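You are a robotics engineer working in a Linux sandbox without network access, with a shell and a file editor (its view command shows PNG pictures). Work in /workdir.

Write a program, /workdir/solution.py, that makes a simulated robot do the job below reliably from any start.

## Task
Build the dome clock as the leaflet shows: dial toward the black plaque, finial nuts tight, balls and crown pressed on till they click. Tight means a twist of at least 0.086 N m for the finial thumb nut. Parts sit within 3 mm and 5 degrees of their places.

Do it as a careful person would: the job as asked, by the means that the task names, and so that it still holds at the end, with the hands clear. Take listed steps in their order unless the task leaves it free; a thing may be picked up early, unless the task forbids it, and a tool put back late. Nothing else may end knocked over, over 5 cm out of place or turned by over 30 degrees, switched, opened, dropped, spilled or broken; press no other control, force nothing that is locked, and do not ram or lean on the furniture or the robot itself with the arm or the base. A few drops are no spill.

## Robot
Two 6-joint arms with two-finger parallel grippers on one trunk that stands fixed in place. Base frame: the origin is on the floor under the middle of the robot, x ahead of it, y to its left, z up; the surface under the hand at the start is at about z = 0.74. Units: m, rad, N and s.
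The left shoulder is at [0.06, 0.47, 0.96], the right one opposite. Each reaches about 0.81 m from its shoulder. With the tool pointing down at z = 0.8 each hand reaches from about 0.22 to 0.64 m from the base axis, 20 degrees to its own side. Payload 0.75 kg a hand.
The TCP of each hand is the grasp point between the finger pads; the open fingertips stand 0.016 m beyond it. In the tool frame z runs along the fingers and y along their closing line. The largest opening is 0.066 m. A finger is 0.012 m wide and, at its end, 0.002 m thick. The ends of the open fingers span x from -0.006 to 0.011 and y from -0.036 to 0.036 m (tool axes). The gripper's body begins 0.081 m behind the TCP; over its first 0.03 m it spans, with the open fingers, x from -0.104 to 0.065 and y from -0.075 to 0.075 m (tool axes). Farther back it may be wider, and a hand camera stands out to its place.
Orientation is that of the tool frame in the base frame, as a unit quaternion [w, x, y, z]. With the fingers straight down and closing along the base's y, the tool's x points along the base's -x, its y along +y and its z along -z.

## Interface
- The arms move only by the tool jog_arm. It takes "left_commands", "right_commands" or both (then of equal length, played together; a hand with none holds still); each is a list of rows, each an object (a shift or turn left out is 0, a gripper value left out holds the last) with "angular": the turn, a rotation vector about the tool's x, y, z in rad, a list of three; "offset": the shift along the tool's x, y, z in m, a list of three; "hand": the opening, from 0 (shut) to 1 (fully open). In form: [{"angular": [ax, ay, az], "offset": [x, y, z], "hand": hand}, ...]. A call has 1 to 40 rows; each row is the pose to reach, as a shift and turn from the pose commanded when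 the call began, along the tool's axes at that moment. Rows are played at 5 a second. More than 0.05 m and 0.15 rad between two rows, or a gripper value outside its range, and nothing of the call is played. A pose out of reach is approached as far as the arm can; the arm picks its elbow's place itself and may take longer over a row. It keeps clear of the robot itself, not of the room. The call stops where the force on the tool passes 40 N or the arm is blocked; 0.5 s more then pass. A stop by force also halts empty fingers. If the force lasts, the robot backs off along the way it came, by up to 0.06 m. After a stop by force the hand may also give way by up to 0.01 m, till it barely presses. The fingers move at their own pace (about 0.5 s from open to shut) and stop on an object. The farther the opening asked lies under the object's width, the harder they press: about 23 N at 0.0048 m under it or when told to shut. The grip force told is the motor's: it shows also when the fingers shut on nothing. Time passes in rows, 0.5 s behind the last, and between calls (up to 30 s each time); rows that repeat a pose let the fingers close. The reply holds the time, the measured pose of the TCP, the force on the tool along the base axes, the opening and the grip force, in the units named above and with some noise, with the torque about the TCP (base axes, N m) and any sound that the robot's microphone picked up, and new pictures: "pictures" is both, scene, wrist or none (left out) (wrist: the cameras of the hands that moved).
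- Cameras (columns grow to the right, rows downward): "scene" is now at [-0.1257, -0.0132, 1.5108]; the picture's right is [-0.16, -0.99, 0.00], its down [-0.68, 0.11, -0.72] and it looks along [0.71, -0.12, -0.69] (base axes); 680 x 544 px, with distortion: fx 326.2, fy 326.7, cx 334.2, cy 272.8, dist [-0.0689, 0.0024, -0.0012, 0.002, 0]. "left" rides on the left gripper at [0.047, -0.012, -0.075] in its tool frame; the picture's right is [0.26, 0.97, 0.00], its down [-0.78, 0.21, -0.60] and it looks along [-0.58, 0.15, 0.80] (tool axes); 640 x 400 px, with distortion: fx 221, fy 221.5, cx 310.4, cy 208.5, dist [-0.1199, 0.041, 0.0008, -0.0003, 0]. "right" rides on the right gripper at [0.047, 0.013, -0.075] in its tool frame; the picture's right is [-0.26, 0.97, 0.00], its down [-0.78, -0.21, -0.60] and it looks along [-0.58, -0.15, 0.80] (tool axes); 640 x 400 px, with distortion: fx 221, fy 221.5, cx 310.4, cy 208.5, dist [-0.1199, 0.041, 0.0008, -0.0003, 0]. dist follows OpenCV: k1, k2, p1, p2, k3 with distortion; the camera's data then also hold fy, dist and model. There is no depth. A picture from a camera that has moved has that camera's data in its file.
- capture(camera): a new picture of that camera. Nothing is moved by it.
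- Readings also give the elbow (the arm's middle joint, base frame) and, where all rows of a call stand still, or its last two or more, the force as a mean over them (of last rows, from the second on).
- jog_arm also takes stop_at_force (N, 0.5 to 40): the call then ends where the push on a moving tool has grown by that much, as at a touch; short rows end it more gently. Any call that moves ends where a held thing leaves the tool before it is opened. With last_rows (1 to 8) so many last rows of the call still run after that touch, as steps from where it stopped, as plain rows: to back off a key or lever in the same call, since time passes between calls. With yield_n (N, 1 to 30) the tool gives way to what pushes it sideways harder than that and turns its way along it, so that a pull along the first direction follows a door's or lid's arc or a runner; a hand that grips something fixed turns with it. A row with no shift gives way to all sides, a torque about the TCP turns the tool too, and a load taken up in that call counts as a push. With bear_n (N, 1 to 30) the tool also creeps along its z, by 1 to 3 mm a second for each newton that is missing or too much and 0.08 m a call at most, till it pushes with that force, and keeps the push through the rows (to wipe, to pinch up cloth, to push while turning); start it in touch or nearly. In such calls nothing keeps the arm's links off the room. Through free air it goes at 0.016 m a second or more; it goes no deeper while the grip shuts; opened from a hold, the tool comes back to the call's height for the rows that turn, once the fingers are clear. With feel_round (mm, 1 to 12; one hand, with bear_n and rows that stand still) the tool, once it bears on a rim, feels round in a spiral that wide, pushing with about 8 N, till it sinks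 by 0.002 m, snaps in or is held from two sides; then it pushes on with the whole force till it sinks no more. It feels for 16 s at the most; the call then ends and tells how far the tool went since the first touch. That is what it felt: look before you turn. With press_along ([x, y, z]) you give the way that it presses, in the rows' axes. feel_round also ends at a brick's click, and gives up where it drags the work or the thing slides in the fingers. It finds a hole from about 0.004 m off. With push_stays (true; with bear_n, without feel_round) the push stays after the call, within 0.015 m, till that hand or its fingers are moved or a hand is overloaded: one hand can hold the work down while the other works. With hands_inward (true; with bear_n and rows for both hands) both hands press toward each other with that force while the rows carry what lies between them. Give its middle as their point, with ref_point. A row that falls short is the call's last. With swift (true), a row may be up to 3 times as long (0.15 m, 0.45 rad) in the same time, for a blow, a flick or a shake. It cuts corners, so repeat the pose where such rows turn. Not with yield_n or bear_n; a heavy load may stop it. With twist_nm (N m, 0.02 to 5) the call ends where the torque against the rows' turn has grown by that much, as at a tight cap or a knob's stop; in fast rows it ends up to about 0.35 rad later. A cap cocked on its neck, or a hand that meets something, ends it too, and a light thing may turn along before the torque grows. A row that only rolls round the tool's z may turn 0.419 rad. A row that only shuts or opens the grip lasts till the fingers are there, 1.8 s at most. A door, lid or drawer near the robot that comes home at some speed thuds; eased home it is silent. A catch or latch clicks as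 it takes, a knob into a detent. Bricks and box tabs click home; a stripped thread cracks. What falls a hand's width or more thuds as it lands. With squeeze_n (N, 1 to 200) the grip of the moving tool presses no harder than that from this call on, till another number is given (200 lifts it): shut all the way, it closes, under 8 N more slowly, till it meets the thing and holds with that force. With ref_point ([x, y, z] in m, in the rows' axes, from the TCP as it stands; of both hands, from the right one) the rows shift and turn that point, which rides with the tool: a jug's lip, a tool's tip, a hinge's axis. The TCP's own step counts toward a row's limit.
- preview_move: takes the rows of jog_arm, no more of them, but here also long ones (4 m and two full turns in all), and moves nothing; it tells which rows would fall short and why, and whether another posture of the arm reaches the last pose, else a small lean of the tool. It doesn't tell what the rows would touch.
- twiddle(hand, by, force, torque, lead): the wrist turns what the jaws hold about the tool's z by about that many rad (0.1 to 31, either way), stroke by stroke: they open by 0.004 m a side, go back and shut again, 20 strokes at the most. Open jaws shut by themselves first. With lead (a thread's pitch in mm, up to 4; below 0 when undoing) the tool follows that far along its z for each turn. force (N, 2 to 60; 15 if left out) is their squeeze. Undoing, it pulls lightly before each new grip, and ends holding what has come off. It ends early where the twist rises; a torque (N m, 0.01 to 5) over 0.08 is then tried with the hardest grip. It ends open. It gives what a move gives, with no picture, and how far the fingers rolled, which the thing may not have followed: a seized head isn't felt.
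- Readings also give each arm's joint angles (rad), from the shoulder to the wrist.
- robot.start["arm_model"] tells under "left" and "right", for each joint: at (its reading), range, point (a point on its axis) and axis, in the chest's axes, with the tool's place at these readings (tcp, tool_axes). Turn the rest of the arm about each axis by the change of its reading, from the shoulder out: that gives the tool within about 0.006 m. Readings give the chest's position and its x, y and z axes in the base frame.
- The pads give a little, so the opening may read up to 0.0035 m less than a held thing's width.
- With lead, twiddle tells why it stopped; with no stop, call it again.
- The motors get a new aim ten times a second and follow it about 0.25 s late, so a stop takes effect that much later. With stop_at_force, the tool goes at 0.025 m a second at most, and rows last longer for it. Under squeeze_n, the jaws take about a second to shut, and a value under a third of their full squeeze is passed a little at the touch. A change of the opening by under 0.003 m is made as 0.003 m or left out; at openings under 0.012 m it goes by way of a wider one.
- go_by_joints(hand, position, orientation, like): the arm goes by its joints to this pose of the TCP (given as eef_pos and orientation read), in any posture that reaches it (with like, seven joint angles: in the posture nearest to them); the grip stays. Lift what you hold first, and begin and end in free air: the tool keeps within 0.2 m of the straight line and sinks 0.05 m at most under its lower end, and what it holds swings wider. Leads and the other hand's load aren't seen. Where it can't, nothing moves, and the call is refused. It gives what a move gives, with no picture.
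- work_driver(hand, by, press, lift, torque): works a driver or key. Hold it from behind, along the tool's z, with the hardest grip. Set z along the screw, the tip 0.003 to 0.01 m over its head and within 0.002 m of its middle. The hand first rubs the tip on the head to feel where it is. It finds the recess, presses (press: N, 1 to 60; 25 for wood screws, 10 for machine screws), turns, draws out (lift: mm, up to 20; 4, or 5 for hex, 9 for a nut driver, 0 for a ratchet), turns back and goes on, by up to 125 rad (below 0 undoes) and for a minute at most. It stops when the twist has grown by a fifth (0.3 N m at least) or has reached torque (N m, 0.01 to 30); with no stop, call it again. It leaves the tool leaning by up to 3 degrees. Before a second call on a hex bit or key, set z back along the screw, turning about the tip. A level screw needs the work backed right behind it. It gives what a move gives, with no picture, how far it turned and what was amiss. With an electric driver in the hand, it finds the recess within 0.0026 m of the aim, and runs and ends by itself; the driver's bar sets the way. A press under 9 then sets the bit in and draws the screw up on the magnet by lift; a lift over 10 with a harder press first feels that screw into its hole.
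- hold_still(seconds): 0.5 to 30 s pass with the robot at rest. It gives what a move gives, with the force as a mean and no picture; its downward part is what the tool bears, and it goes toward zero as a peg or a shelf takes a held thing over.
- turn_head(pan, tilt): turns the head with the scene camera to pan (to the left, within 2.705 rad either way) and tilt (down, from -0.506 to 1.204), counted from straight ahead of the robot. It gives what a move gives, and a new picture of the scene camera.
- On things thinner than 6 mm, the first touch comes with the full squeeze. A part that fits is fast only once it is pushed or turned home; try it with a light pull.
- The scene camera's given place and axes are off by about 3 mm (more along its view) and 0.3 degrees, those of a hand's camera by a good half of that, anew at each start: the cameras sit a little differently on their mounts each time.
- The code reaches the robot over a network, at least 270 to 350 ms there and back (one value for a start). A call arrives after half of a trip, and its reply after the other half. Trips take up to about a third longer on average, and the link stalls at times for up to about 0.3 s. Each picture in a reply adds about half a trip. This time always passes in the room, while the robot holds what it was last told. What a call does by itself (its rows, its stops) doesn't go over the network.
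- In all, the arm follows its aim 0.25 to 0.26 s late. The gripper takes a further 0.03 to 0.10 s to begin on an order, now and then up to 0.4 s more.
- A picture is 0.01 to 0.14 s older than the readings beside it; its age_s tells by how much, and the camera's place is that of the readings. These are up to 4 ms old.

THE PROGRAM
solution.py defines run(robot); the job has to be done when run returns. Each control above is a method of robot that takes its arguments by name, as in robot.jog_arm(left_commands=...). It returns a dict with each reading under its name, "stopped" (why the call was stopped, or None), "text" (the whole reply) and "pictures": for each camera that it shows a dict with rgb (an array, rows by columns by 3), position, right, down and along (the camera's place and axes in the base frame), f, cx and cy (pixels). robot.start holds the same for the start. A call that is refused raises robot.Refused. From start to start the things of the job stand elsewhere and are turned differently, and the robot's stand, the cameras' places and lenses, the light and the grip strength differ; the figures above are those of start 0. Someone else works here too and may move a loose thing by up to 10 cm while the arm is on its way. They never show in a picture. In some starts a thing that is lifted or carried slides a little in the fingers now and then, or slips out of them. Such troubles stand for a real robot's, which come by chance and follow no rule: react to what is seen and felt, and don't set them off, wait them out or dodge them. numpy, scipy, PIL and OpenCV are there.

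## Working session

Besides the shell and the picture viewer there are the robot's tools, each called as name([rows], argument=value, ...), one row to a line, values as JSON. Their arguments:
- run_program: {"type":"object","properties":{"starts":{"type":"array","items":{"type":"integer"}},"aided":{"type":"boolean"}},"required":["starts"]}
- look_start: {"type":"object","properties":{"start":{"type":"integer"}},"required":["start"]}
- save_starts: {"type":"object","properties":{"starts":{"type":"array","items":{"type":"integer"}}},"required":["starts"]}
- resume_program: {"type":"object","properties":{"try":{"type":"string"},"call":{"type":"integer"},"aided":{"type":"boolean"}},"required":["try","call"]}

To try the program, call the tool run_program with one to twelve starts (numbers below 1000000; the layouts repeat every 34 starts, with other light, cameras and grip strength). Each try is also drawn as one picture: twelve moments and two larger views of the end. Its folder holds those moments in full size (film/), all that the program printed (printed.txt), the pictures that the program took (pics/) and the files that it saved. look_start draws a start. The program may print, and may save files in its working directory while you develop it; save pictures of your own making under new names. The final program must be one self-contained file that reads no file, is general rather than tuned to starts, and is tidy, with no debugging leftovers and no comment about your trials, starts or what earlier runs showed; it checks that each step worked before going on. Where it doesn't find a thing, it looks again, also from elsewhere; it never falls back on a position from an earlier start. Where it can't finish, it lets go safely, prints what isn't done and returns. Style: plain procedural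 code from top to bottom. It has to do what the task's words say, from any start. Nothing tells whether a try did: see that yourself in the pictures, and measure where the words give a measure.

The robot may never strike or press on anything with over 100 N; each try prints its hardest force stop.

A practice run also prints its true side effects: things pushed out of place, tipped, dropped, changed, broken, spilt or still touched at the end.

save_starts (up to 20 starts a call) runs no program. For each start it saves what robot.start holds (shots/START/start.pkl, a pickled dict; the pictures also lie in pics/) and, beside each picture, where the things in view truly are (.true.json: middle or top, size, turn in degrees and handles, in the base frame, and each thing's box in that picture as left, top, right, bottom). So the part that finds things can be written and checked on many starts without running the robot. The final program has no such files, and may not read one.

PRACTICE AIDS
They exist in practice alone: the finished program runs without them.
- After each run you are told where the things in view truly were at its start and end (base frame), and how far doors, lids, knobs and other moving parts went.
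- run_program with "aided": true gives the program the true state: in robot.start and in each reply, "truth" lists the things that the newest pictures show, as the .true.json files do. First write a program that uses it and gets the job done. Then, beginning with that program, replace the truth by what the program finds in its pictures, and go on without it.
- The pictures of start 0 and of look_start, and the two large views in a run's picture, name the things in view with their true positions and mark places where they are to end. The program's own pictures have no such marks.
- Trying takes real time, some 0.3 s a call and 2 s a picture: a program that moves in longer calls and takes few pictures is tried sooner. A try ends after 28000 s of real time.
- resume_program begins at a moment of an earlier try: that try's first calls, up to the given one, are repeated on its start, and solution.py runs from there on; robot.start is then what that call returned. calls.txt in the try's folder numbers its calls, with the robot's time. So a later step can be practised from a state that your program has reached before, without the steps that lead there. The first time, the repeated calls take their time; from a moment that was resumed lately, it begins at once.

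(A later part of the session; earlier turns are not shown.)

```bash
cd /workdir; wc -l src/*.py; cat solution.py; cat src/i_finding.py
```

```text
   188 src/a_geometry.py
    85 src/b_arm.py
    94 src/c_parts.py
   247 src/d_vision.py
   251 src/e_world.py
   226 src/f_motion.py
   166 src/g_planning.py
   193 src/h_grips.py
   348 src/i_finding.py
   340 src/j_looking.py
   323 src/k_handling.py
   484 src/l_steps.py
    68 src/m_run.py
  3013 total
import sys; sys.path.insert(0,'/workdir/dev')
from H import *
@guarded
def run(robot):
    start=int(os.getcwd().split('start')[-1])
    if start in (388,389,390): inject_deck({388:{'ball':2},389:{'nut':0},390:{'ball':0,'crown':0}}[start])
    job(attempts=6)


# ---------------------------------------------------------------- finding things in pictures

BOARD_TOP = 0.008
PLATFORM_REST, RACK = 0.0195, (0.05, 0.058)  # its height on the rack, and how far that is from the board's middle
LEAFLET_LEAN = 0.42  # it leans back by a little more than this share of its height
# The parts in the order in which they are sought; the small ones are told apart together.
GROUPS = [["pillar 1", "pillar 2"], ["platform"], ["movement"], ["pendulum"], ["dome"],
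          ["ball 1", "ball 2", "ball 3", "ball 4", "nut 1", "nut 2", "crown"]]
# How each kind may rest: the tilt of its axis and its turn about that (degrees), the count of headings to try,
# and how unlikely that is.
RESTS = {"ball": [(0, 0, 1, 0)], "nut": [(90, 0, 12, 0), (0, 0, 1, 0.12)], "crown": [(90, 0, 12, 0)],
         "pillar": [(0, 0, 1, 0), (90, 0, 18, 0.1)], "pendulum": [(0, 0, 32, 0), (35, 0, 30, 0.05), (111, 0, 24, 0.1)],
         "platform": [(0, 0, 24, 0)], "movement": [(0, 0, 16, 0), (90, -90, 16, 0.05), (90, 90, 16, 0.05)],
         "dome": [(0, 0, 1, 0)]}
CLOSE = 0.001  # a view is a close one where its pixels are smaller than this
BALL_RADIUS, BALL_CENTRE = 0.0103, 0.0084
BALL_TILTS = (0, 51, 71, 101, 124, 153, 180)  # at these a ball lies still
CIRCLE = np.c_[np.cos(np.arange(48) * np.pi / 24), np.sin(np.arange(48) * np.pi / 24)]
# Points on the base's plaque and on the movement's dial: neither is brass, and both face their own -y.
FRONTS = {"base": box_piece((-9, -3, 3, 9), (-76.3,), (11.5, 13)), "movement": box_piece((-16, -8, 8, 16), (-18.4,), (24, 47))}


def largest_blob(mask):
    labels, _ = ndimage.label(ndimage.binary_opening(mask > 0.5, iterations=2))
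    sizes = np.bincount(labels.ravel(), minlength=2)
    return np.argwhere(labels == 1 + sizes[1:].argmax())[:, ::-1]


def map_room(view):
    """Finds the table top and the leaflet that stands on it in the head's picture."""
    top = largest_blob(view["table"])
    if len(top) < 5000:
        raise RuntimeError("the table is not in sight")
    edges = ConvexHull(points_at_height(view, top, TABLE)[:, :2]).equations
    grid = np.stack(np.meshgrid(np.arange(0.1, 0.9, 0.01), np.arange(-0.8, 0.8, 0.01)), -1).reshape(-1, 2)
    below = points_at_height(view, np.stack(np.meshgrid(*map(np.arange, view["table"].shape[::-1])), -1), TABLE)
    room, shown = [-(points[..., :2] @ edges[:, :2].T + edges[:, 2]).max(-1) for points in (grid, below)]
    shown = shown > 0.01
    sides = edges[edges[:, 0] > -0.8]
    sought = np.minimum(-(grid @ sides[:, :2].T + sides[:, 2]).max(-1), np.minimum(room + 0.09, grid[:, 0] - 0.13))
    labels, _ = ndimage.label(view["rgb"].min(2) > 1.25 * np.median(sample(view["rgb"], top[None, ::20])[..., 1]))
    sheet = shown & (labels == 1 + np.bincount(labels[shown], minlength=2)[1:].argmax())
    paper = largest_blob(ndimage.binary_closing(sheet, iterations=6))
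    if len(paper) > 500:
        foot = np.array([(x, paper[paper[:, 0] == x, 1].max()) for x in np.unique(paper[:, 0])])
        foot = level = points_at_height(view, foot, TABLE)[:, :2]
        for limit in (0.04, 0.015, 0.006):
            slope, front = np.polyfit(level[:, 1], level[:, 0], 1)
            level = foot[foot[:, 0] < front + slope * foot[:, 1] + limit]
        wall = grid[(np.abs(grid[:, 0] - front - slope * grid[:, 1] - 0.05) < 0.055)
                    & (grid[:, 1] > level[:, 1].min() - 0.02) & (grid[:, 1] < level[:, 1].max() + 0.02)]
        rising = np.r_[LEAFLET_LEAN * unit(np.array([1, -slope])), 1]
        ROOM["leaflet"] = np.array([[x, y, TABLE] + height * rising for x, y in wall[::2] for height in np.arange(0, 0.29, 0.02)])
        ROOM["stand"] = body_of(ROOM["leaflet"])
        sheet = cv2.fillConvexPoly(np.zeros_like(view["covered"]), cv2.convexHull(paper.astype(np.int32)), 1)
        shown &= sheet == 0
        behind = sample(sheet, pixels_of(view, np.c_[grid, np.full(len(grid), TABLE)])[None])[0] > 0
        before = np.where(behind, 0, KDTree(wall).query(grid)[0])
        room, sought = np.minimum(room, before), np.minimum(sought, before + 0.01)
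    near = np.min([np.linalg.norm(grid - SHOULDER[hand][:2], axis=1) for hand in HANDS], axis=0) < 0.78
    free = near & (room > 0.001)
    ROOM.update(table=grid[free], inside=room[free], sought=grid[near & (sought > 0.025)], shown=shown)


def find_wood(view):
    """Finds the board and the crown's block in the head's picture, by their colour and sizes."""
    wood = ndimage.binary_closing(view["wood"] * ROOM["shown"], iterations=2)
    for name, height, least, turn in (("board", BOARD_TOP, 1000, 0.06), ("block", 0.015, 60, 0.3)):
        blob = largest_blob(wood)
        if name not in THINGS and len(blob) > least:
            (x, y), (long, wide), angle = cv2.minAreaRect(points_at_height(view, blob, TABLE + height)[:, :2].astype(np.float32))
            put(name, pose_of([x, y, TABLE], rot_z((angle + 90 * (wide > long)) * DEG)), doubt_of(0.008, turn))
        if name in THINGS:
            grown = place_of(THINGS[name]) @ np.diag([1.2, 1.2, 1.2, 1])
            wood &= paint(view, KINDS[name]["solid"], grown, np.zeros_like(view["covered"])) == 0


def find_disc(view):
    """Finds the base in the head's picture as the largest patch of brass; how it is turned stays open."""
    blob = largest_blob(view["brass"] * ROOM["shown"])
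    if len(blob) < 400:
        raise RuntimeError("the base is not in sight")
    middle = np.median(points_at_height(view, blob, TABLE + 0.02), axis=0)
    turn = place_of(THINGS["base"])[:3, :3] if "base" in THINGS else None
    put_disc(pose_of([middle[0], middle[1], TABLE], turn), 0.015)


def find_rods(views, within):
    """Turns the base, by 'within' at most, so that its rods stand where the views show thin pale tips."""
    base, yaws = place_of(THINGS["base"]), np.arange(-within, within, DEG)
    tips = np.array([carry(spun(base, yaw), box_piece((-ROD, ROD), (0,), (ROD_TOP - 10, ROD_TOP - 4))) for yaw in yaws])
    for view in views:
        locate(view)
        blue = view["rgb"][..., 2]
        view["thin"] = np.clip(cv2.GaussianBlur(blue - cv2.morphologyEx(blue, cv2.MORPH_OPEN, np.ones((9, 9))), (0, 0), 1.5), 0, 30)
    THINGS["base"]["stay"]["sightings"] = []
    put("base", spun(base, yaws[votes(views, tips, "thin")[0].sum(1).argmax()]), doubt_of(0.002, 0.04))
    for view in views:
        notice(view, ["base"])


def support(kind, spots):
    """How high above the table a thing rests at these spots: on the board, or the platform on the board's rack."""
    if "board" not in THINGS:
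        return np.zeros(spots.shape[:-1])
    board = place_of(THINGS["board"])
    local = np.abs((spots - board[:2, 3]) @ board[:2, :2])
    racked = (np.abs(local - RACK) < 0.025).all(-1) & (kind == "platform")
    return np.where(racked, PLATFORM_REST, (local < [0.115, 0.085]).all(-1) * BOARD_TOP)


def brass_spots(views, kind, count):
    """The places where most views agree on brass at the height of such a thing's middle."""
    low, high = ROOM["sought"].min(0) - 0.02, ROOM["sought"].max(0) + 0.02
    grid = np.stack(np.meshgrid(*[np.arange(a, b, 0.003) for a, b in zip(low, high)]), -1)
    height = {"pendulum": 0.016, "nut": 0.008, "crown": 0.008}.get(kind, outer_body(kind)["middle"][2])
    shown, seen = votes(views, np.dstack([grid, TABLE + height + support(kind, grid)]))
    share = ndimage.gaussian_filter(shown / (seen + 0.3), {"pendulum": 4, "platform": 5, "movement": 4}.get(kind, 1.5))
    peaks = (share == ndimage.maximum_filter(share, 7)) & (share > 0.2)
    spots = grid[peaks][np.argsort(-share[peaks])]
    beside = np.linalg.norm(spots - place_of(THINGS["base"])[:2, 3], axis=1) > BASE_RADIUS
    return spots[beside & (KDTree(ROOM["sought"]).query(spots)[0] < 0.01)][:count]


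def coarseness(view, point, radius=0.0):
    """The size of a pixel at the point; infinite unless it is in sight, with what lies within the radius."""
    points = point + radius * np.array([[0, 0, 0], [1, 0, 0], [-1, 0, 0], [0, 1, 0], [0, -1, 0]])
    return norm(point - view["pose"][:3, 3]) / view["focal"][0] if in_sight(view, pixels_of(view, points)).all() else np.inf


def likeness(views, kind, pose):
    """How well such a thing at about this pose explains the nearest views, and where they would have it."""
    body, stuff = KINDS[kind]["features"][0]
    sizes = np.array([coarseness(view, carry(pose, body["middle"])) for view in views])
    total, weights, place = 0.0, 1e-9, 1e-9 * pose[:3, 3]
    for k in np.argsort(sizes)[:min(4, np.isfinite(sizes).sum())]:
        score, moved = match(views[k], body, stuff, pose, 0.006 + 0.2 * body["radius"])
        total, weights, place = total + score / sizes[k], weights + 1 / sizes[k], place + moved[:3, 3] / sizes[k]
    return total / (weights + 50), pose_of(place / weights, pose[:3, :3])


def ways_to_rest(kind):
    """The turns with which such a thing may rest, and how unlikely each is."""
    return [(rot_z(k * 2 * np.pi / count) @ rot_y(tilt * DEG) @ rot_z(turn * DEG), odd) for tilt, turn, count, odd in RESTS[kind]
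            for k in range(count if tilt else count // max(KINDS[kind]["turns"], 1))]


def rests_at(views, kind, spot):
    """The ways in which such a thing may rest at the spot, each with its score, the likeliest first."""
    options = []
    for rot, odd in ways_to_rest(kind):
        score, pose = likeness(views, kind, shifted(resting(kind, spot, rot), support(kind, spot) * UP))
        options.append((score - odd, pose))
    return sorted(options, key=lambda option: -option[0])


def outline_contrast(view, body, pose, shifts):
    """For each shift of the body: how much of its outline lies on a change of colour, and how much is in sight."""
    eye = carry(inverse(pose), view["pose"][:3, 3])
    points, _, out = outline(body, eye, 0.002 / norm(eye), 0.0005 / norm(eye))
    inner, outer = [pixels_of(view, shifts[:, None] + carry(pose, points + side * MM * out)) for side in (-1.3, 1.3)]
    change, sight = np.linalg.norm(sample(view["rgb"], inner) - sample(view["rgb"], outer), axis=2), in_sight(view, outer)
    return np.array([(np.minimum(change / 30, 1) * sight).mean(1), sight.mean(1)])


def seek_on_deck(views, kind):
    """How well the views bear out that such a thing has fallen onto the base's deck, and its pose there."""
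    body, views, options = outer_body(kind), [without_others(view, "base") for view in views], []
    shifts = MM * np.array([(x, y, DECK) for x, y in product(range(-58, 59, 2), repeat=2) if 18 < np.hypot(x, y) < 58])
    for rot, _ in ways_to_rest(kind):
        pose = resting(kind, place_of(THINGS["base"])[:2, 3], rot)
        contrast, sight = sum(outline_contrast(view, body, pose, shifts) for view in views)
        pose = shifted(pose, shifts[np.argmax(contrast / (sight + 0.5))])
        for view in views * 2:
            found = fit(view, [(body, "any")], pose, doubt_of(0.001, 0.1), (3, 2))
            pose = between(pose, found["pose"], 0.6)
        fits = [fit(view, [(body, "any")], pose, doubt_of(0.0005, 0.02), (2, 2)) for view in views]
        shares = [found["share"] for found in fits if found["count"] > 12]
        options.append((sum(shares) / max(len(shares), 3), pose))
    return max(options, key=lambda option: option[0])


def edge_fit(view, kind, pose):
    """The share of the outline that a close view bears out once a resting thing is fitted from this pose, and the fit."""
    features = KINDS[kind]["features"]
    spread = doubt_of(0.002, 0.2 if KINDS[kind]["turns"] or not upright(pose) else 0.002)
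    found = fit(view, features, pose, spread, (8, 6, 4, 3, 2))
    plain = fit(view, [(body, "any") for body, _ in features], found["pose"], spread / 3, (3, 2))
    return (found["share"] + plain["share"]) / 2, found["pose"]


def likeliest(views, kind, spot):
    """The score and pose of the best way for such a thing to rest at the spot; a small one's edges count too."""
    options = rests_at(views, kind, spot)
    sizes = [coarseness(view, carry(options[0][1], outer_body(kind)["middle"]), 0.018) for view in views]
    if min(sizes) > CLOSE or kind not in map(kind_named, GROUPS[-1]):
        return options[0]
    fits = [(score, *edge_fit(views[np.argmin(sizes)], kind, pose)) for score, pose in options[:6]]
    return max(((score + share - 0.6, pose) for score, share, pose in fits), key=lambda option: option[0])


def put_at_rest(name, pose, shift, turn):
    """Notes a thing on the table; the turn of a round one that stands upright doesn't matter."""
    return put(name, pose, doubt_of(shift, turn if KINDS[kind_named(name)]["turns"] or not upright(pose) else 0.002))


def find(names, views):
    """Seeks the named things among the brass that nothing else accounts for, and that no other kind explains better."""
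    kinds = [kind_named(name) for name in names]
    rivals = {kind_named(name) for group in GROUPS if names[0] in group for name in group}
    for name in set(names) & set(THINGS):
        THINGS.pop(name)["stay"]["sightings"] = []
    for view in views:
        locate(view)
    clear = [without_others(view, glass=True) for view in views]
    spots = brass_spots(clear, kinds[0], 2 * len(names) + 6)
    rests = {kind: [likeliest(clear, kind, spot) for spot in spots] for kind in rivals}
    scores = {kind: np.array([score for score, _ in rests[kind]]) for kind in rivals}
    best = np.max(list(scores.values()), axis=0)
    table = np.array([scores[kind] - 2 * np.maximum(best - scores[kind] - 0.12, 0) for kind in kinds])
    for row, column in zip(*linear_sum_assignment(table, maximize=True)):
        if table[row, column] > 0.4:
            put_at_rest(names[row], rests[kinds[row]][column][1], 0.004, 0.25)
    for view in views:
        notice(view, names)


def refit(thing, view):
    """Fits the likeliest ways of resting to the edges in a close view, and keeps the best. False if none suits."""
    name, kind, was, best = thing["name"], thing["kind"], place_of(thing), (0.0, None)
    clear = without_others(view, name)
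    for bonus, pose in [(0.1, was)] + [(0.0, pose) for _, pose in rests_at([clear], kind, middle_of(thing)[:2])[:6]]:
        share, pose = edge_fit(clear, kind, pose)
        best = max(best, (share + likeness([clear], kind, pose)[0] + bonus, pose), key=lambda option: option[0])
    if best[0] < 1.05:
        return False
    if np.abs(twist_between(was, best[1])[3:]).max() > 0.05 or gap(was, best[1]) > 0.002:
        thing["stay"]["sightings"] = []
        put_at_rest(name, best[1], 0.002, 0.05)
    elif name in view["seen"]:
        return True
    return bool(notice(view, [name]))


def find_turn(thing, first, views, within):
    """Finds how a part on the base is turned and tilted, by fits from many guesses round the first."""
    rocks = thing["kind"] == "pendulum"
    spread = doubt_of(0.0007, 0.05, 0.04 if rocks else 0.003, 0.0004)

    def best_at(yaws):
        options = []
        for yaw, *tilt in product(yaws, *[(-0.06, 0, 0.06) if rocks else (0,)] * 2):
            guess = twisted(pose_of(first[:3, 3], rot_z(yaw)), np.r_[0, 0, 0, tilt, 0])
            found = fit(views[0], thing["features"], guess, spread, (4, 3, 2))
            counts = [fit(view, thing["features"], found["pose"], spread / 4, (2,))["count"] for view in views[1:]]
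            options.append((found["count"] + sum(counts), found["pose"]))
        return max(options, key=lambda option: option[0])

    for view in views:
        locate(view)
    count, pose = best_at(yaw_of(first) + np.arange(-within, within + DEG, 4 * DEG))
    if rocks and len(views) > 1 and 0 < len(riders(thing["name"])) < 4:
        # Its arms are all alike, so only the balls show whether it has spun farther.
        farther = best_at(sorted(yaw_of(pose) + np.array([-0.5, 0.5, 1]) * np.pi, key=lambda yaw: abs(wrap(yaw - yaw_of(first)))))
        if farther[0] > 1.15 * count:
            pose = farther[1]
    features, where = thing["features"], thing["where"]
    put(thing["name"], pose, spread / [1, 1, 1, 2, 2, 2]).update(features=features, where=where)
    return sum(thing["name"] in notice(view, [thing["name"]]) for view in views)


def front_evidence(thing, views):
    """Above 0 if the views show the plaque or the dial where the thing's pose has it, below 0 if they show it opposite."""
    evidence = 0.0
    for sign, pose in ((1, place_of(thing)), (-1, spun(place_of(thing), np.pi))):
        points = carry(pose, FRONTS[thing["kind"]])
        for view in views:
            facing = -unit(view["pose"][:3, 3] - points[0]) @ pose[:3, 1]
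            blueness, seen = votes([without_others(view, thing["name"])], points[None], "blueness")
            if facing > 0.3 and seen.all():
                sharp = min(1.5, 0.001 / coarseness(view, points[0]))
                evidence += sign * facing * sharp * np.clip((np.median(blueness) - 0.53) / 0.15, -1.5, 1.5)
    return evidence


def square_to(directions):
    """Two directions that are square to each of these, and to one another."""
    first = unit(np.cross(directions, [0.6, 0.48, 0.64]))
    return np.stack([first, np.cross(directions, first)], -2)


def ball_rim(view, centre):
    """Where the view has a ball's centre, the ways from there to its outline, and how far that lies outside a sphere's."""
    for reach in (8, 5, 4):
        out = CIRCLE @ square_to(unit(view["pose"][:3, 3] - centre))
        pixels = pixels_of(view, centre + BALL_RADIUS * out)
        slope = (pixels_of(view, centre + (BALL_RADIUS + MM) * out) - pixels) / MM
        offsets, found = edge_offsets(view, pixels, unit(slope), "brass", reach)
        if found.sum() < len(CIRCLE) / 2:
            return None
        offsets, out, step = (offsets / np.linalg.norm(slope, axis=1))[found], out[found], np.zeros(4)
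        slopes = np.c_[out, np.ones(len(out))]
        for width in (0.002, 0.001, 0.0005, 0.0004):
            weighted = slopes.T / (1 + ((offsets - slopes @ step) / width) ** 2) ** 2
            step = np.linalg.solve(weighted @ slopes + np.diag([0.1, 0.1, 0.1, 3]), weighted @ offsets)
        centre = centre + step[:3]
    return centre, out, offsets - slopes @ step


def flat_evidence(view, flats, centre, out, offsets):
    """For each way that a ball's flat may face: does the outline show a cut there, and the picture a dark hole?"""
    beyond = np.arccos(BALL_CENTRE / BALL_RADIUS) - np.arccos(np.clip(flats @ out.T, -1, 1))
    cut = BALL_RADIUS * (np.cos(np.maximum(beyond, 0)) - 1)
    by_outline = (np.log1p((offsets / 0.0005) ** 2) - np.log1p(((offsets - cut) / 0.0005) ** 2)).sum(1) / 25
    middles, ring = centre + BALL_CENTRE * flats[:, None], MM * CIRCLE[::3] @ square_to(flats)
    hole, face = pixels_of(view, middles + np.hstack([0.8 * ring, 1.9 * ring])), pixels_of(view, middles + 4.6 * ring)
    light = np.log(view["rgb"][..., 0] + 12)
    dark = np.percentile(sample(light, face), 20, axis=1) - np.percentile(sample(light, hole), 20, axis=1)
    facing = (unit(view["pose"][:3, 3] - middles[:, 0]) * flats).sum(1) * in_sight(view, face).all(1)
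    return by_outline + 2 * np.clip((facing - 0.25) / 0.3, 0, 1) * (np.clip(dark, -0.05, 0.5) - 0.15)


def ball_pose(views, centre):
    """How a ball at about this centre lies by these views, and by what margin; None if fewer than three show it."""
    rots = np.array([rot_z(heading) @ rot_y(tilt * DEG) for tilt in BALL_TILTS
                     for heading in np.arange(0, 360 if tilt else 1, 5) * DEG])
    rims = [(view, rim) for view in views for rim in [ball_rim(view, centre)] if rim]
    if len(rims) < 3:
        return None, 0.0
    squares = [square_to(unit(rim[0] - view["pose"][:3, 3])) for view, rim in rims]
    centre = np.linalg.lstsq(np.vstack(squares), np.hstack([square @ rim[0] for square, (_, rim) in zip(squares, rims)]),
                             rcond=None)[0]
    floor = TABLE + support("ball", centre[:2])
    scores = sum(flat_evidence(view, -rots[:, :, 2], *rim) for view, rim in rims)
    scores[0] += np.clip((floor + 0.00915 - centre[2]) / 0.004, -0.3, 0.25)  # on its flat a ball stands lower
    best = scores.argmax()
    centre[2] = floor + (BALL_RADIUS if best else BALL_CENTRE)
    others = rots[:, :, 2] @ rots[best, :, 2] < np.cos(35 * DEG)
    return pose_of(centre - BALL_CENTRE * rots[best, :, 2], rots[best]), scores[best] - scores[others].max()


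def turn_about(thing):
    """Takes a thing's front to be where its back was thought to be; what it carries stays where it is."""
    for rider in riders(thing["name"]):
        rider["mount"] = spun(np.eye(4), np.pi) @ rider["mount"]
    put(thing["name"], spun(place_of(thing), np.pi), doubt_of(0.002, 0.03))
```

```bash
cd /workdir; cat src/c_parts.py src/j_looking.py
```

```text
# ---------------------------------------------------------------- the parts (origin: the middle of the underside)

BASE_RADIUS = 0.079
ROD = 49.0
ROD_TOP = 113.0
DECK = 27.7
SOCKET_TOP = 39.5
PIN_CIRCLE = 25.0


def finger_pieces(side):
    tip = [[x, side * y, 16] for x in (0, 9.5) for y in (-0.5, 2.5)]
    root = [[x, side * y, z] for x, z in ((-22, -56), (15, -42)) for y in (6, 27)]
    bulge = [[x, side * y, z] for x, z in ((16, -38), (28, -47), (28, -57), (22, -62), (-20, -62)) for y in (6.5, 27.5)]
    return [MM * np.array(tip + root, float), MM * np.array(bulge, float),
            box_piece((-14, 19), (side * 7, side * 27), (-82, -58))]


def pendulum_pieces():
    pieces = [turned_piece([(3.6, 0), (3.6, 14)], sides=12), turned_piece([(8, 14), (8, 19), (3.2, 22.5)], sides=16),
              turned_piece([(3.1, 22), (3.1, 46)], sides=12), turned_piece([(5.5, 46), (5.5, 64)], sides=16)]
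    arm = [box_piece((0, PIN_CIRCLE), (-3.3, 3.3), (14.3, 17.3)), turned_piece([(6, 14), (6, 17.3)], (PIN_CIRCLE, 0), 16),
           turned_piece([(1.9, 17), (1.9, 24)], (PIN_CIRCLE, 0), 8)]
    return pieces + [piece @ rot_z((45 + 90 * k) * DEG).T for k in range(4) for piece in arm]


def pair_of_pins(radius, low, high, spacing):
    return [turned_piece([(radius, low), (radius, high)], (side * spacing, 0), 12) for side in (-1, 1)]


def skin_of(pieces):
    """Points all over the pieces' faces, closer together on small pieces."""
    clouds = []
    for cloud in pieces:
        spacing = np.clip(np.ptp(cloud, axis=0).min() / 8, 0.002, 0.007)
        spacing = max(spacing, np.sort(np.ptp(cloud, axis=0))[1] / 30)
        points = []
        for triangle in cloud[ConvexHull(cloud).simplices]:
            count = int(np.linalg.norm(triangle - np.roll(triangle, 1, 0), axis=1).max() / spacing) + 1
            a, b = np.triu_indices(count + 1)
            points.append(np.c_[a, b - a, count - b] / count @ triangle)
        points = np.vstack(points)
        clouds.append(points[np.unique(np.round(points / spacing), axis=0, return_index=True)[1]])
    return np.vstack(clouds)


def kind_of(features, hidden=(), turns=0):
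    """A kind of thing: the bodies whose edges show (with their colour), further solid pieces, and its symmetry."""
    pieces = [piece for body, _ in features for piece in body] + list(hidden)
    return {"features": [(body_of(*body), stuff) for body, stuff in features], "solid": body_of(*pieces),
            "skin": skin_of(pieces), "hull": block_of(np.vstack(pieces)), "turns": turns}


DISC = [turned_piece([(77, 0), (77, 12.5), (72, 19.5)], sides=64), turned_piece([(62, 19), (62, 25), (60, DECK)], sides=64)]
PLAQUE = box_piece((-19.5, 19.5), (-78.7, -74), (2, 13))
DIAL = turned_piece([(31, 14), (31, 18.4)], sides=48) @ rot_x(90 * DEG).T + [0, 0, 35.5 * MM]
KINDS = {
    "base": kind_of([(DISC, "brass"), (pair_of_pins(2, ROD_TOP - 14, ROD_TOP, ROD), "pale")],
                    [PLAQUE, turned_piece([(8.7, DECK), (8.7, SOCKET_TOP)])] + pair_of_pins(2, DECK, ROD_TOP, ROD), turns=1),
    "pendulum": kind_of([(pendulum_pieces(), "brass")], turns=4),
    "ball": kind_of([([turned_piece([(10.3 * np.cos(a), 8.4 + 10.3 * np.sin(a)) for a in np.linspace(-0.95, 1.45, 12)])],
                      "brass")]),
    "pillar": kind_of([([turned_piece([(6.7, 0), (6.7, 70)]), turned_piece([(8.5, 0), (8.5, 4.5)]),
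                         turned_piece([(8.5, 65.5), (8.5, 70)])], "brass")]),
    "platform": kind_of([([box_piece((-58, 58), (-14.3, 14.3), (0, 3))], "brass"), (pair_of_pins(2.5, 3, 13, 14), "pale")],
                        turns=2),
    "nut": kind_of([([turned_piece([(8, 0), (8, 13.5), (4, 16.3)]),
                      turned_piece([(4, 16.3), (5.2, 19.3), (5.2, 20.6), (1, 28)], sides=16)], "brass")]),
    "movement": kind_of([([box_piece((-24, 24), (-14, 14), (0, 60.5)), DIAL, turned_piece([(7.2, 60), (7.2, 72)])], "works")],
                        turns=1),
    "crown": kind_of([([turned_piece([(2.5, 0), (2.5, 9)], sides=12), turned_piece([(5.6, 8.6), (5.6, 9.6), (3.8, 11.4)], sides=16),
                        turned_piece([(3.8, 11.4), (8.4, 15.3), (8.4, 24.7), (2.3, 26.8)]),
                        turned_piece([(2.3, 26.8), (2.9, 30.5), (0.4, 34)], sides=12)], "brass")]),
    "dome": kind_of([([turned_piece([(12, 208), (12, 219.7), (9.7, 222)]), turned_piece([(7.2, 199.8), (7.2, 208)]),
                       turned_piece([(15.7, 195.8), (13.5, 199.8)])], "brass")],
                    [turned_piece([(67, 0)] + [(67 * np.cos(a), 132 + 67 * np.sin(a)) for a in np.linspace(0, 1.4, 7)])]),
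    "board": kind_of([([box_piece((-115, 115), (-85, 85), (0, 8))], "wood")],
                     [box_piece((x - 4, x + 4), (33, 82), (8, 20)) for x in (-85, -15)]
                     + [turned_piece([(2, 8), (2, 15)], (x, -60), 8) for x in (-85, -28, 28)]
                     + [turned_piece([(11, 8), (11, 22)], (59, 33), 12)], turns=1),
    "block": kind_of([([box_piece((-25, 25), (-25, 25), (0, 18.6))], "wood")], turns=4),
}
FIXTURES = ("board", "block")
FINGER = {side: body_of(*finger_pieces(side)) for side in (-1, 1)}
PALM = [block_of(box_piece((-34, 30), (-76, 76), (-112, -81))), block_of(box_piece((0, 66), (-38, 38), (-125, -69))),
        block_of(box_piece((-105, 0), (-45, 45), (-165, -81))), block_of(box_piece((-45, 45), (-55, 55), (-230, -110)))]
HAND_BOX = box_piece((-105, 66), (-76, 76), (-230, 16))
FINGER_BLOCKS = {side: [block_of(piece) for piece in finger_pieces(side)] for side in (-1, 1)}


def outer_body(kind):
    return KINDS[kind]["features"][0][0]


# ---------------------------------------------------------------- going to look

# Poses of the left hand (the right one mirrors them) from which its camera overlooks the table: x, y, heading, lean.
OVERLOOKS = ((0.36, 0.38, 0, -15), (0.45, 0.42, -90, 0), (0.40, 0.20, -30, -15), (0.40, 0.12, 30, 0))


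def take_in(view):
    """Measures what the view shows, and forgets the loose things that it shows to be gone."""
    view["seen"] = notice(view)
    for thing in list(THINGS.values()):
        if thing["where"] == "loose" and thing["name"] not in view["seen"] and gone(thing, view):
            if thing["name"] == "base":
                raise RuntimeError("the base is no longer where it was")
            lose(thing)
    return view


def look(hand):
    return take_in(picture(hand))


def look_for(thing, hand):
    """Takes a picture with the hand, and tells whether it shows the thing, or None if it shows too little of its place.

    A thing that may have toppled is fitted afresh.
    """
    view = look(hand)
    if thing["name"] not in THINGS or thing["where"] != "loose":
        return thing["name"] in THINGS
    seen = thing["name"] in view["seen"]
    if coarseness(view, middle_of(thing), 0.018) == np.inf:
        return seen or None
    if thing["kind"] not in RESTS or seen and thing["kind"] in ("ball", "platform", "movement", "dome"):
        return seen
    return refit(thing, view) or seen


def park():
    for hand in HANDS:
        travel(hand, PARKED)


def overview():
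    park()
    return view_of(order("turn_head", pan=0.0, tilt=0.85), "scene")


def rise(hand, height):
    """Straight up, slowly at first."""
    start = tool_now(hand)
    if height > 0.02:
        slide(hand, shifted(start, 0.012 * UP), pace=0.006, learn=False)
    return slide(hand, shifted(start, height * UP), pace=0.015)


def change_opening(hand, opening):
    """Opens or shuts the empty fingers, higher up if they would meet something on their way."""
    cloud = obstacles()
    for _ in range(3):
        if min(clearance(hand, joints_now(hand), width, cloud) for width in np.linspace(width_now(hand), opening, 6)) > 0.006:
            break
        if not joints_along(hand, [shifted(tool_now(hand), 0.02 * UP)], joints_now(hand)):
            break
        rise(hand, 0.02)
    set_opening(hand, opening)
    if width_now(hand) > opening + 0.003:
        raise RuntimeError("something is caught between the fingers")


def open_wide(hand):
    if not held_by(hand) and width_now(hand) < WIDEST - 0.004:
        change_opening(hand, WIDEST)


def high_views():
    views = []
    for hand in HANDS:
        side = -MIRROR[hand]
        for x, y, heading, lean in () if held_by(hand) else OVERLOOKS:
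            tool = pose_of([x, side * y, TABLE + 0.29], tool_rot(side * heading * DEG, lean * DEG))
            views.append(look_from(hand, true_joints(hand, tool)))
    return views


def blocked(point, eye, cloud):
    """True if something stands between the eye and the point's neighbourhood."""
    line, cloud = unit(eye - point), cloud.T - point
    along = cloud @ line
    near = (along > 0.07) & (along < norm(eye - point))
    return bool((np.linalg.norm(cloud[near] - along[near, None] * line, axis=1) < 0.012).any())


def viewpoint(point, distance, earlier=(), hands=HANDS, side=None, low=False):
    """A hand and its joint angles for a picture of the point from about so far, or None.

    The picture is to be unlike the earlier views, to look along the line 'side' either way if that is given,
    and to be taken from low down if that is asked for.
    """
    options, cloud = [], obstacles()
    sights = [unit(point - view["pose"][:3, 3]) for view in earlier]
    for hand in hands:
        here, busy = joints_now(hand), bool(held_by(hand))
        for lean, heading, more in product((-30, -10, 10, 30, 45), range(0, 360, 20), (0, 0.05, 0.12)):
            rot = tool_rot(heading * DEG, lean * DEG)
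            tool = pose_of(point - (distance + more) * rot[:, 2], rot)
            q, sight = true_joints(hand, tool), unit(point - carry(tool, MOUNT[hand][:3, 3]))
            if strain(q) < 2:
                cost = strain(q) + 15 * more + 0.1 * norm(q - here) + (-3 * sight[2] if low else 0.2 * abs(lean - 5) * DEG) + 3 * busy
                cost += sum(2 * np.exp(-(norm(sight - other) / 0.6) ** 2) for other in sights)
                options.append((cost + (0 if side is None else 4 * (1 - abs(sight @ side))), hand, q))
    best = (np.inf, None)
    for cost, hand, q in sorted(options, key=lambda option: option[0]):
        if cost < best[0] and clearance(hand, q, WIDEST, cloud, load_of(hand), 0.03) > 0.02:
            eye = carry(true_tool(hand, q), MOUNT[hand][:3, 3])
            best = min(best, (cost + 3 * blocked(point, eye, cloud), (hand, q)), key=lambda option: option[0])
    return best[1]


def look_from(hand, q):
    open_wide(hand)
    travel(hand, q)
    return picture(hand)


def look_at(point, distance, earlier=(), side=None):
    place = viewpoint(point, distance, earlier, HANDS, side)
    if not place:
        raise RuntimeError("no hand can get a look there")
    return look_from(*place)


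def missing():
    return [names for names in ([name for name in group if name not in THINGS] for group in GROUPS) if names]


def vague(name, views, limit):
    clear = (without_others(view, name, glass=True) for view in views)
    return name in THINGS and not any(coarseness(view, middle_of(THINGS[name]), 0.018) < limit for view in clear)


def confirm(names, views):
    """Adds views from close by till they bear out where the named parts were found; what stays vague is dropped."""
    first = len(views)
    for _ in range(3):
        count = len(views)
        for name in names:
            if vague(name, views, CLOSE):
                views += close_views([middle_of(THINGS[name])], 0.07, 1, views[first:])
        if len(views) == count:
            break
        find(names, views)
    for name in names:
        if name in THINGS and min(coarseness(view, middle_of(THINGS[name])) for view in views) > 1.5 * CLOSE:
            del THINGS[name]


def close_views(points, distance, count, earlier=()):
    """So many views of each of the points, as far as the hands can get them, unlike the earlier ones from near by."""
    views = []
    for point in np.array(points):
        for _ in range(count):
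            near = [view for view in [*earlier, *views] if norm(view["pose"][:3, 3] - point) < distance + 0.16]
            place = viewpoint(point, distance, near)
            if place:
                views.append(take_in(look_from(*place)))
    return views


def blind_spots(views):
    """A few places in the midst of those parts of the table that the views hide or show too coarsely."""
    spots, sharpness, chosen = np.c_[ROOM["sought"], np.full(len(ROOM["sought"]), TABLE + 0.008)], 0, []
    for view in views:
        clear = without_others(view, glass=True)
        pixel = np.linalg.norm(spots - view["pose"][:3, 3], axis=1) / view["focal"][0]
        sharpness += in_sight(clear, pixels_of(clear, spots)) * (0.004 / pixel) ** 2
    free = KDTree(obstacles()[:2].T).query(spots[:, :2], distance_upper_bound=0.02)[0] > 0.008
    spots = spots[(sharpness < 1) & free]
    while len(spots) > 3 and len(chosen) < 4:
        chosen.append(spots[KDTree(spots).query_ball_point(spots, 0.08, return_length=True).argmax()])
        spots = spots[np.linalg.norm(spots - chosen[-1], axis=1) > 0.1]
    return chosen


def more_views(stage, views):
    """Further views in the search for the missing parts, ever farther afield."""
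    if stage == 0:
        return []
    if stage == 1:
        return close_views([carry(LOST[name], outer_body(kind_named(name))["middle"])
                            for names in missing() for name in names if name in LOST], 0.17, 3)
    if stage == 2:
        return close_views(blind_spots(views), 0.15, 2)
    if stage == 3:
        return [take_in(view) for view in high_views()]
    return close_views([[x, y, TABLE] for x in (0.28, 0.55) for y in (-0.45, -0.15, 0.15, 0.45)], 0.2, 1)


def search(views):
    """Finds the missing parts: in these views, else round where they were last, else anywhere on the table."""
    for stage in range(5):
        if stage == 3 and any(name not in THINGS for name in GROUPS[-1]):
            for thing in [THINGS[name] for name in GROUPS[-1] if name in THINGS and THINGS[name]["where"] == "loose"]:
                lose(thing)  # one small part may have been taken for another
        count = len(views)
        views += more_views(stage, views)
        sought = missing() if stage == 0 or len(views) > count else []
        for names in sought:
            find(names, views)
        for names in sought:
            confirm(names, views)
        if ["movement"] in sought and "movement" in THINGS and upright(place_of(THINGS["movement"])):
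            check_front("movement")
        if not missing():
            return


def survey():
    """Finds everything on the table, and with that the errors of the arms and cameras."""
    for hand in HANDS:
        play(hand, [shifted(aim_of(hand), max(0.01, TABLE + 0.32 - aim_of(hand)[2, 3]) * UP)])
    views = [overview()]
    map_room(views[0])
    find_disc(views[0])
    find_wood(views[0])
    views += high_views()
    for view in views:
        notice(view)
    find_rods(views, np.pi / 2)
    search(views)
    if "board" in THINGS and "platform" in THINGS:
        if carry(inverse(place_of(THINGS["board"])), middle_of(THINGS["platform"]))[1] < 0:
            turn_about(THINGS["board"])


def take_stock():
    """Looks the table over again after something was lost or moved."""
    view = overview()
    if "base" not in notice(view) or gone(THINGS["base"], view):
        find_disc(view)
        notice(view, ["base"])
    take_in(view)
    find_wood(view)
    if built("pendulum") and not built("dome") or not turn_known():
        settle_base(60 * DEG)
    search([view])


def settle_base(within):
    """Measures the base from several sides. It may have turned by 'within', which its rods show, or the platform on them."""
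    put_disc(place_of(THINGS["base"]), 0.006)
    views, free = [], [hand for hand in HANDS if not held_by(hand)]
    for hand in sorted(free * 2, key=lambda hand: (parked(hand), hand)):
        place = viewpoint(middle_of(THINGS["base"]) + 0.03 * UP, 0.13, views, [hand])
        if place:
            views.append(look_from(*place))
    if not any(["base" in take_in(view)["seen"] for view in views]):
        raise RuntimeError("the base is not where it was expected")
    if built("platform"):
        examine_top(within)
    else:
        find_rods(views, within if built("pillar") else np.pi / 2)


def check_front(name):
    """Makes sure, from the side, which way the plaque or the dial faces. False if that can't be made out."""
    thing, views = THINGS[name], []
    for count in range(4):
        views.append(take_in(look_at(middle_of(thing), 0.13, views, side=place_of(thing)[:3, 1])))
        if name not in THINGS:
            raise RuntimeError("the %s is not where it was" % name)
        evidence = front_evidence(thing, views)
        if abs(evidence) > (0.8 if count < 3 else 0.3) and (evidence > 0 or count):
            if evidence < 0:
                turn_about(thing)
            return True
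    return False


def examine_ball(name):
    """Looks at a loose ball from low down on several sides, till it is clear where its flat with the hole is."""
    views, pose = [], None
    for _ in range(8):
        centre = carry(place_of(THINGS[name]), BALL_CENTRE * UP)
        place = viewpoint(centre, 0.045, views, low=True)
        if not place:
            break
        view = look_from(*place)
        view["seen"] = notice(view, [other for other in THINGS if other != name])
        if gone(THINGS[name], view):
            break
        views.append(without_others(view, name, glass=True))
        for view in views:
            view["pose"] = camera_pose(view)
        pose, margin = ball_pose(views, centre)
        if margin > 0.18:
            break
    if pose is None:
        lose(THINGS[name])
        raise RuntimeError("the ball is not where it was")
    THINGS[name]["stay"]["sightings"] = []
    put_at_rest(name, pose, 0.001, 0.05)
    for view in views:
        notice(view, [name])


def examine(name, within):
    """Measures a part on the base from two sides, or more at need; it may have turned by 'within'."""
    was, views = place_of(watch("base", doubt_of(0.002, 0.03))), []
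    thing = watch(name, doubt_of(0.001))
    pose = place_of(thing)
    for count in range(4):
        views.append(look_at(carry(pose, thing["features"][0][0]["middle"]), 0.075, views))
        notice(views[-1], ["base"])
        slid = (place_of(THINGS["base"])[:3, 3] - was[:3, 3]) * [1, 1, 0]
        if count and find_turn(thing, shifted(pose, slid), views[::-1], within) >= 2:
            return thing
    fasten(thing, "base", place_of(THINGS["base"]) @ inverse(was) @ pose)
    raise RuntimeError("the %s doesn't show on the base as it should" % name)


def examine_top(within):
    """The platform, or the movement on it, shows how the base stands, also once the nuts hide the rods."""
    top, base = THINGS["movement" if built("movement") else "platform"], THINGS["base"]
    turn = yaw_of(place_of(top)) - yaw_of(place_of(base))
    pose = place_of(examine(top["name"], within))
    put("base", pose_of(place_of(base)[:3, 3], rot_z(yaw_of(pose) - turn)), doubt_of(0.001, 0.01))
    fasten(top, "base", pose)


def sits(thing, heights=(0.0,)):
    """True if a close view shows the small part where it was put on the clock, or one of these heights above that."""
    views, features = [], [(outer_body(thing["kind"]), "any")]
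    for _ in range(3):
        views.append(look_at(middle_of(thing), 0.07, views))
        poses = [shifted(place_of(thing), height * UP) for height in heights]
        if any(fit(views[-1], features, pose, doubt_of(0.001, 0.002, 0.01, 0.001), (3, 2, 2))["share"] > 0.6 for pose in poses):
            return True
    return False
```

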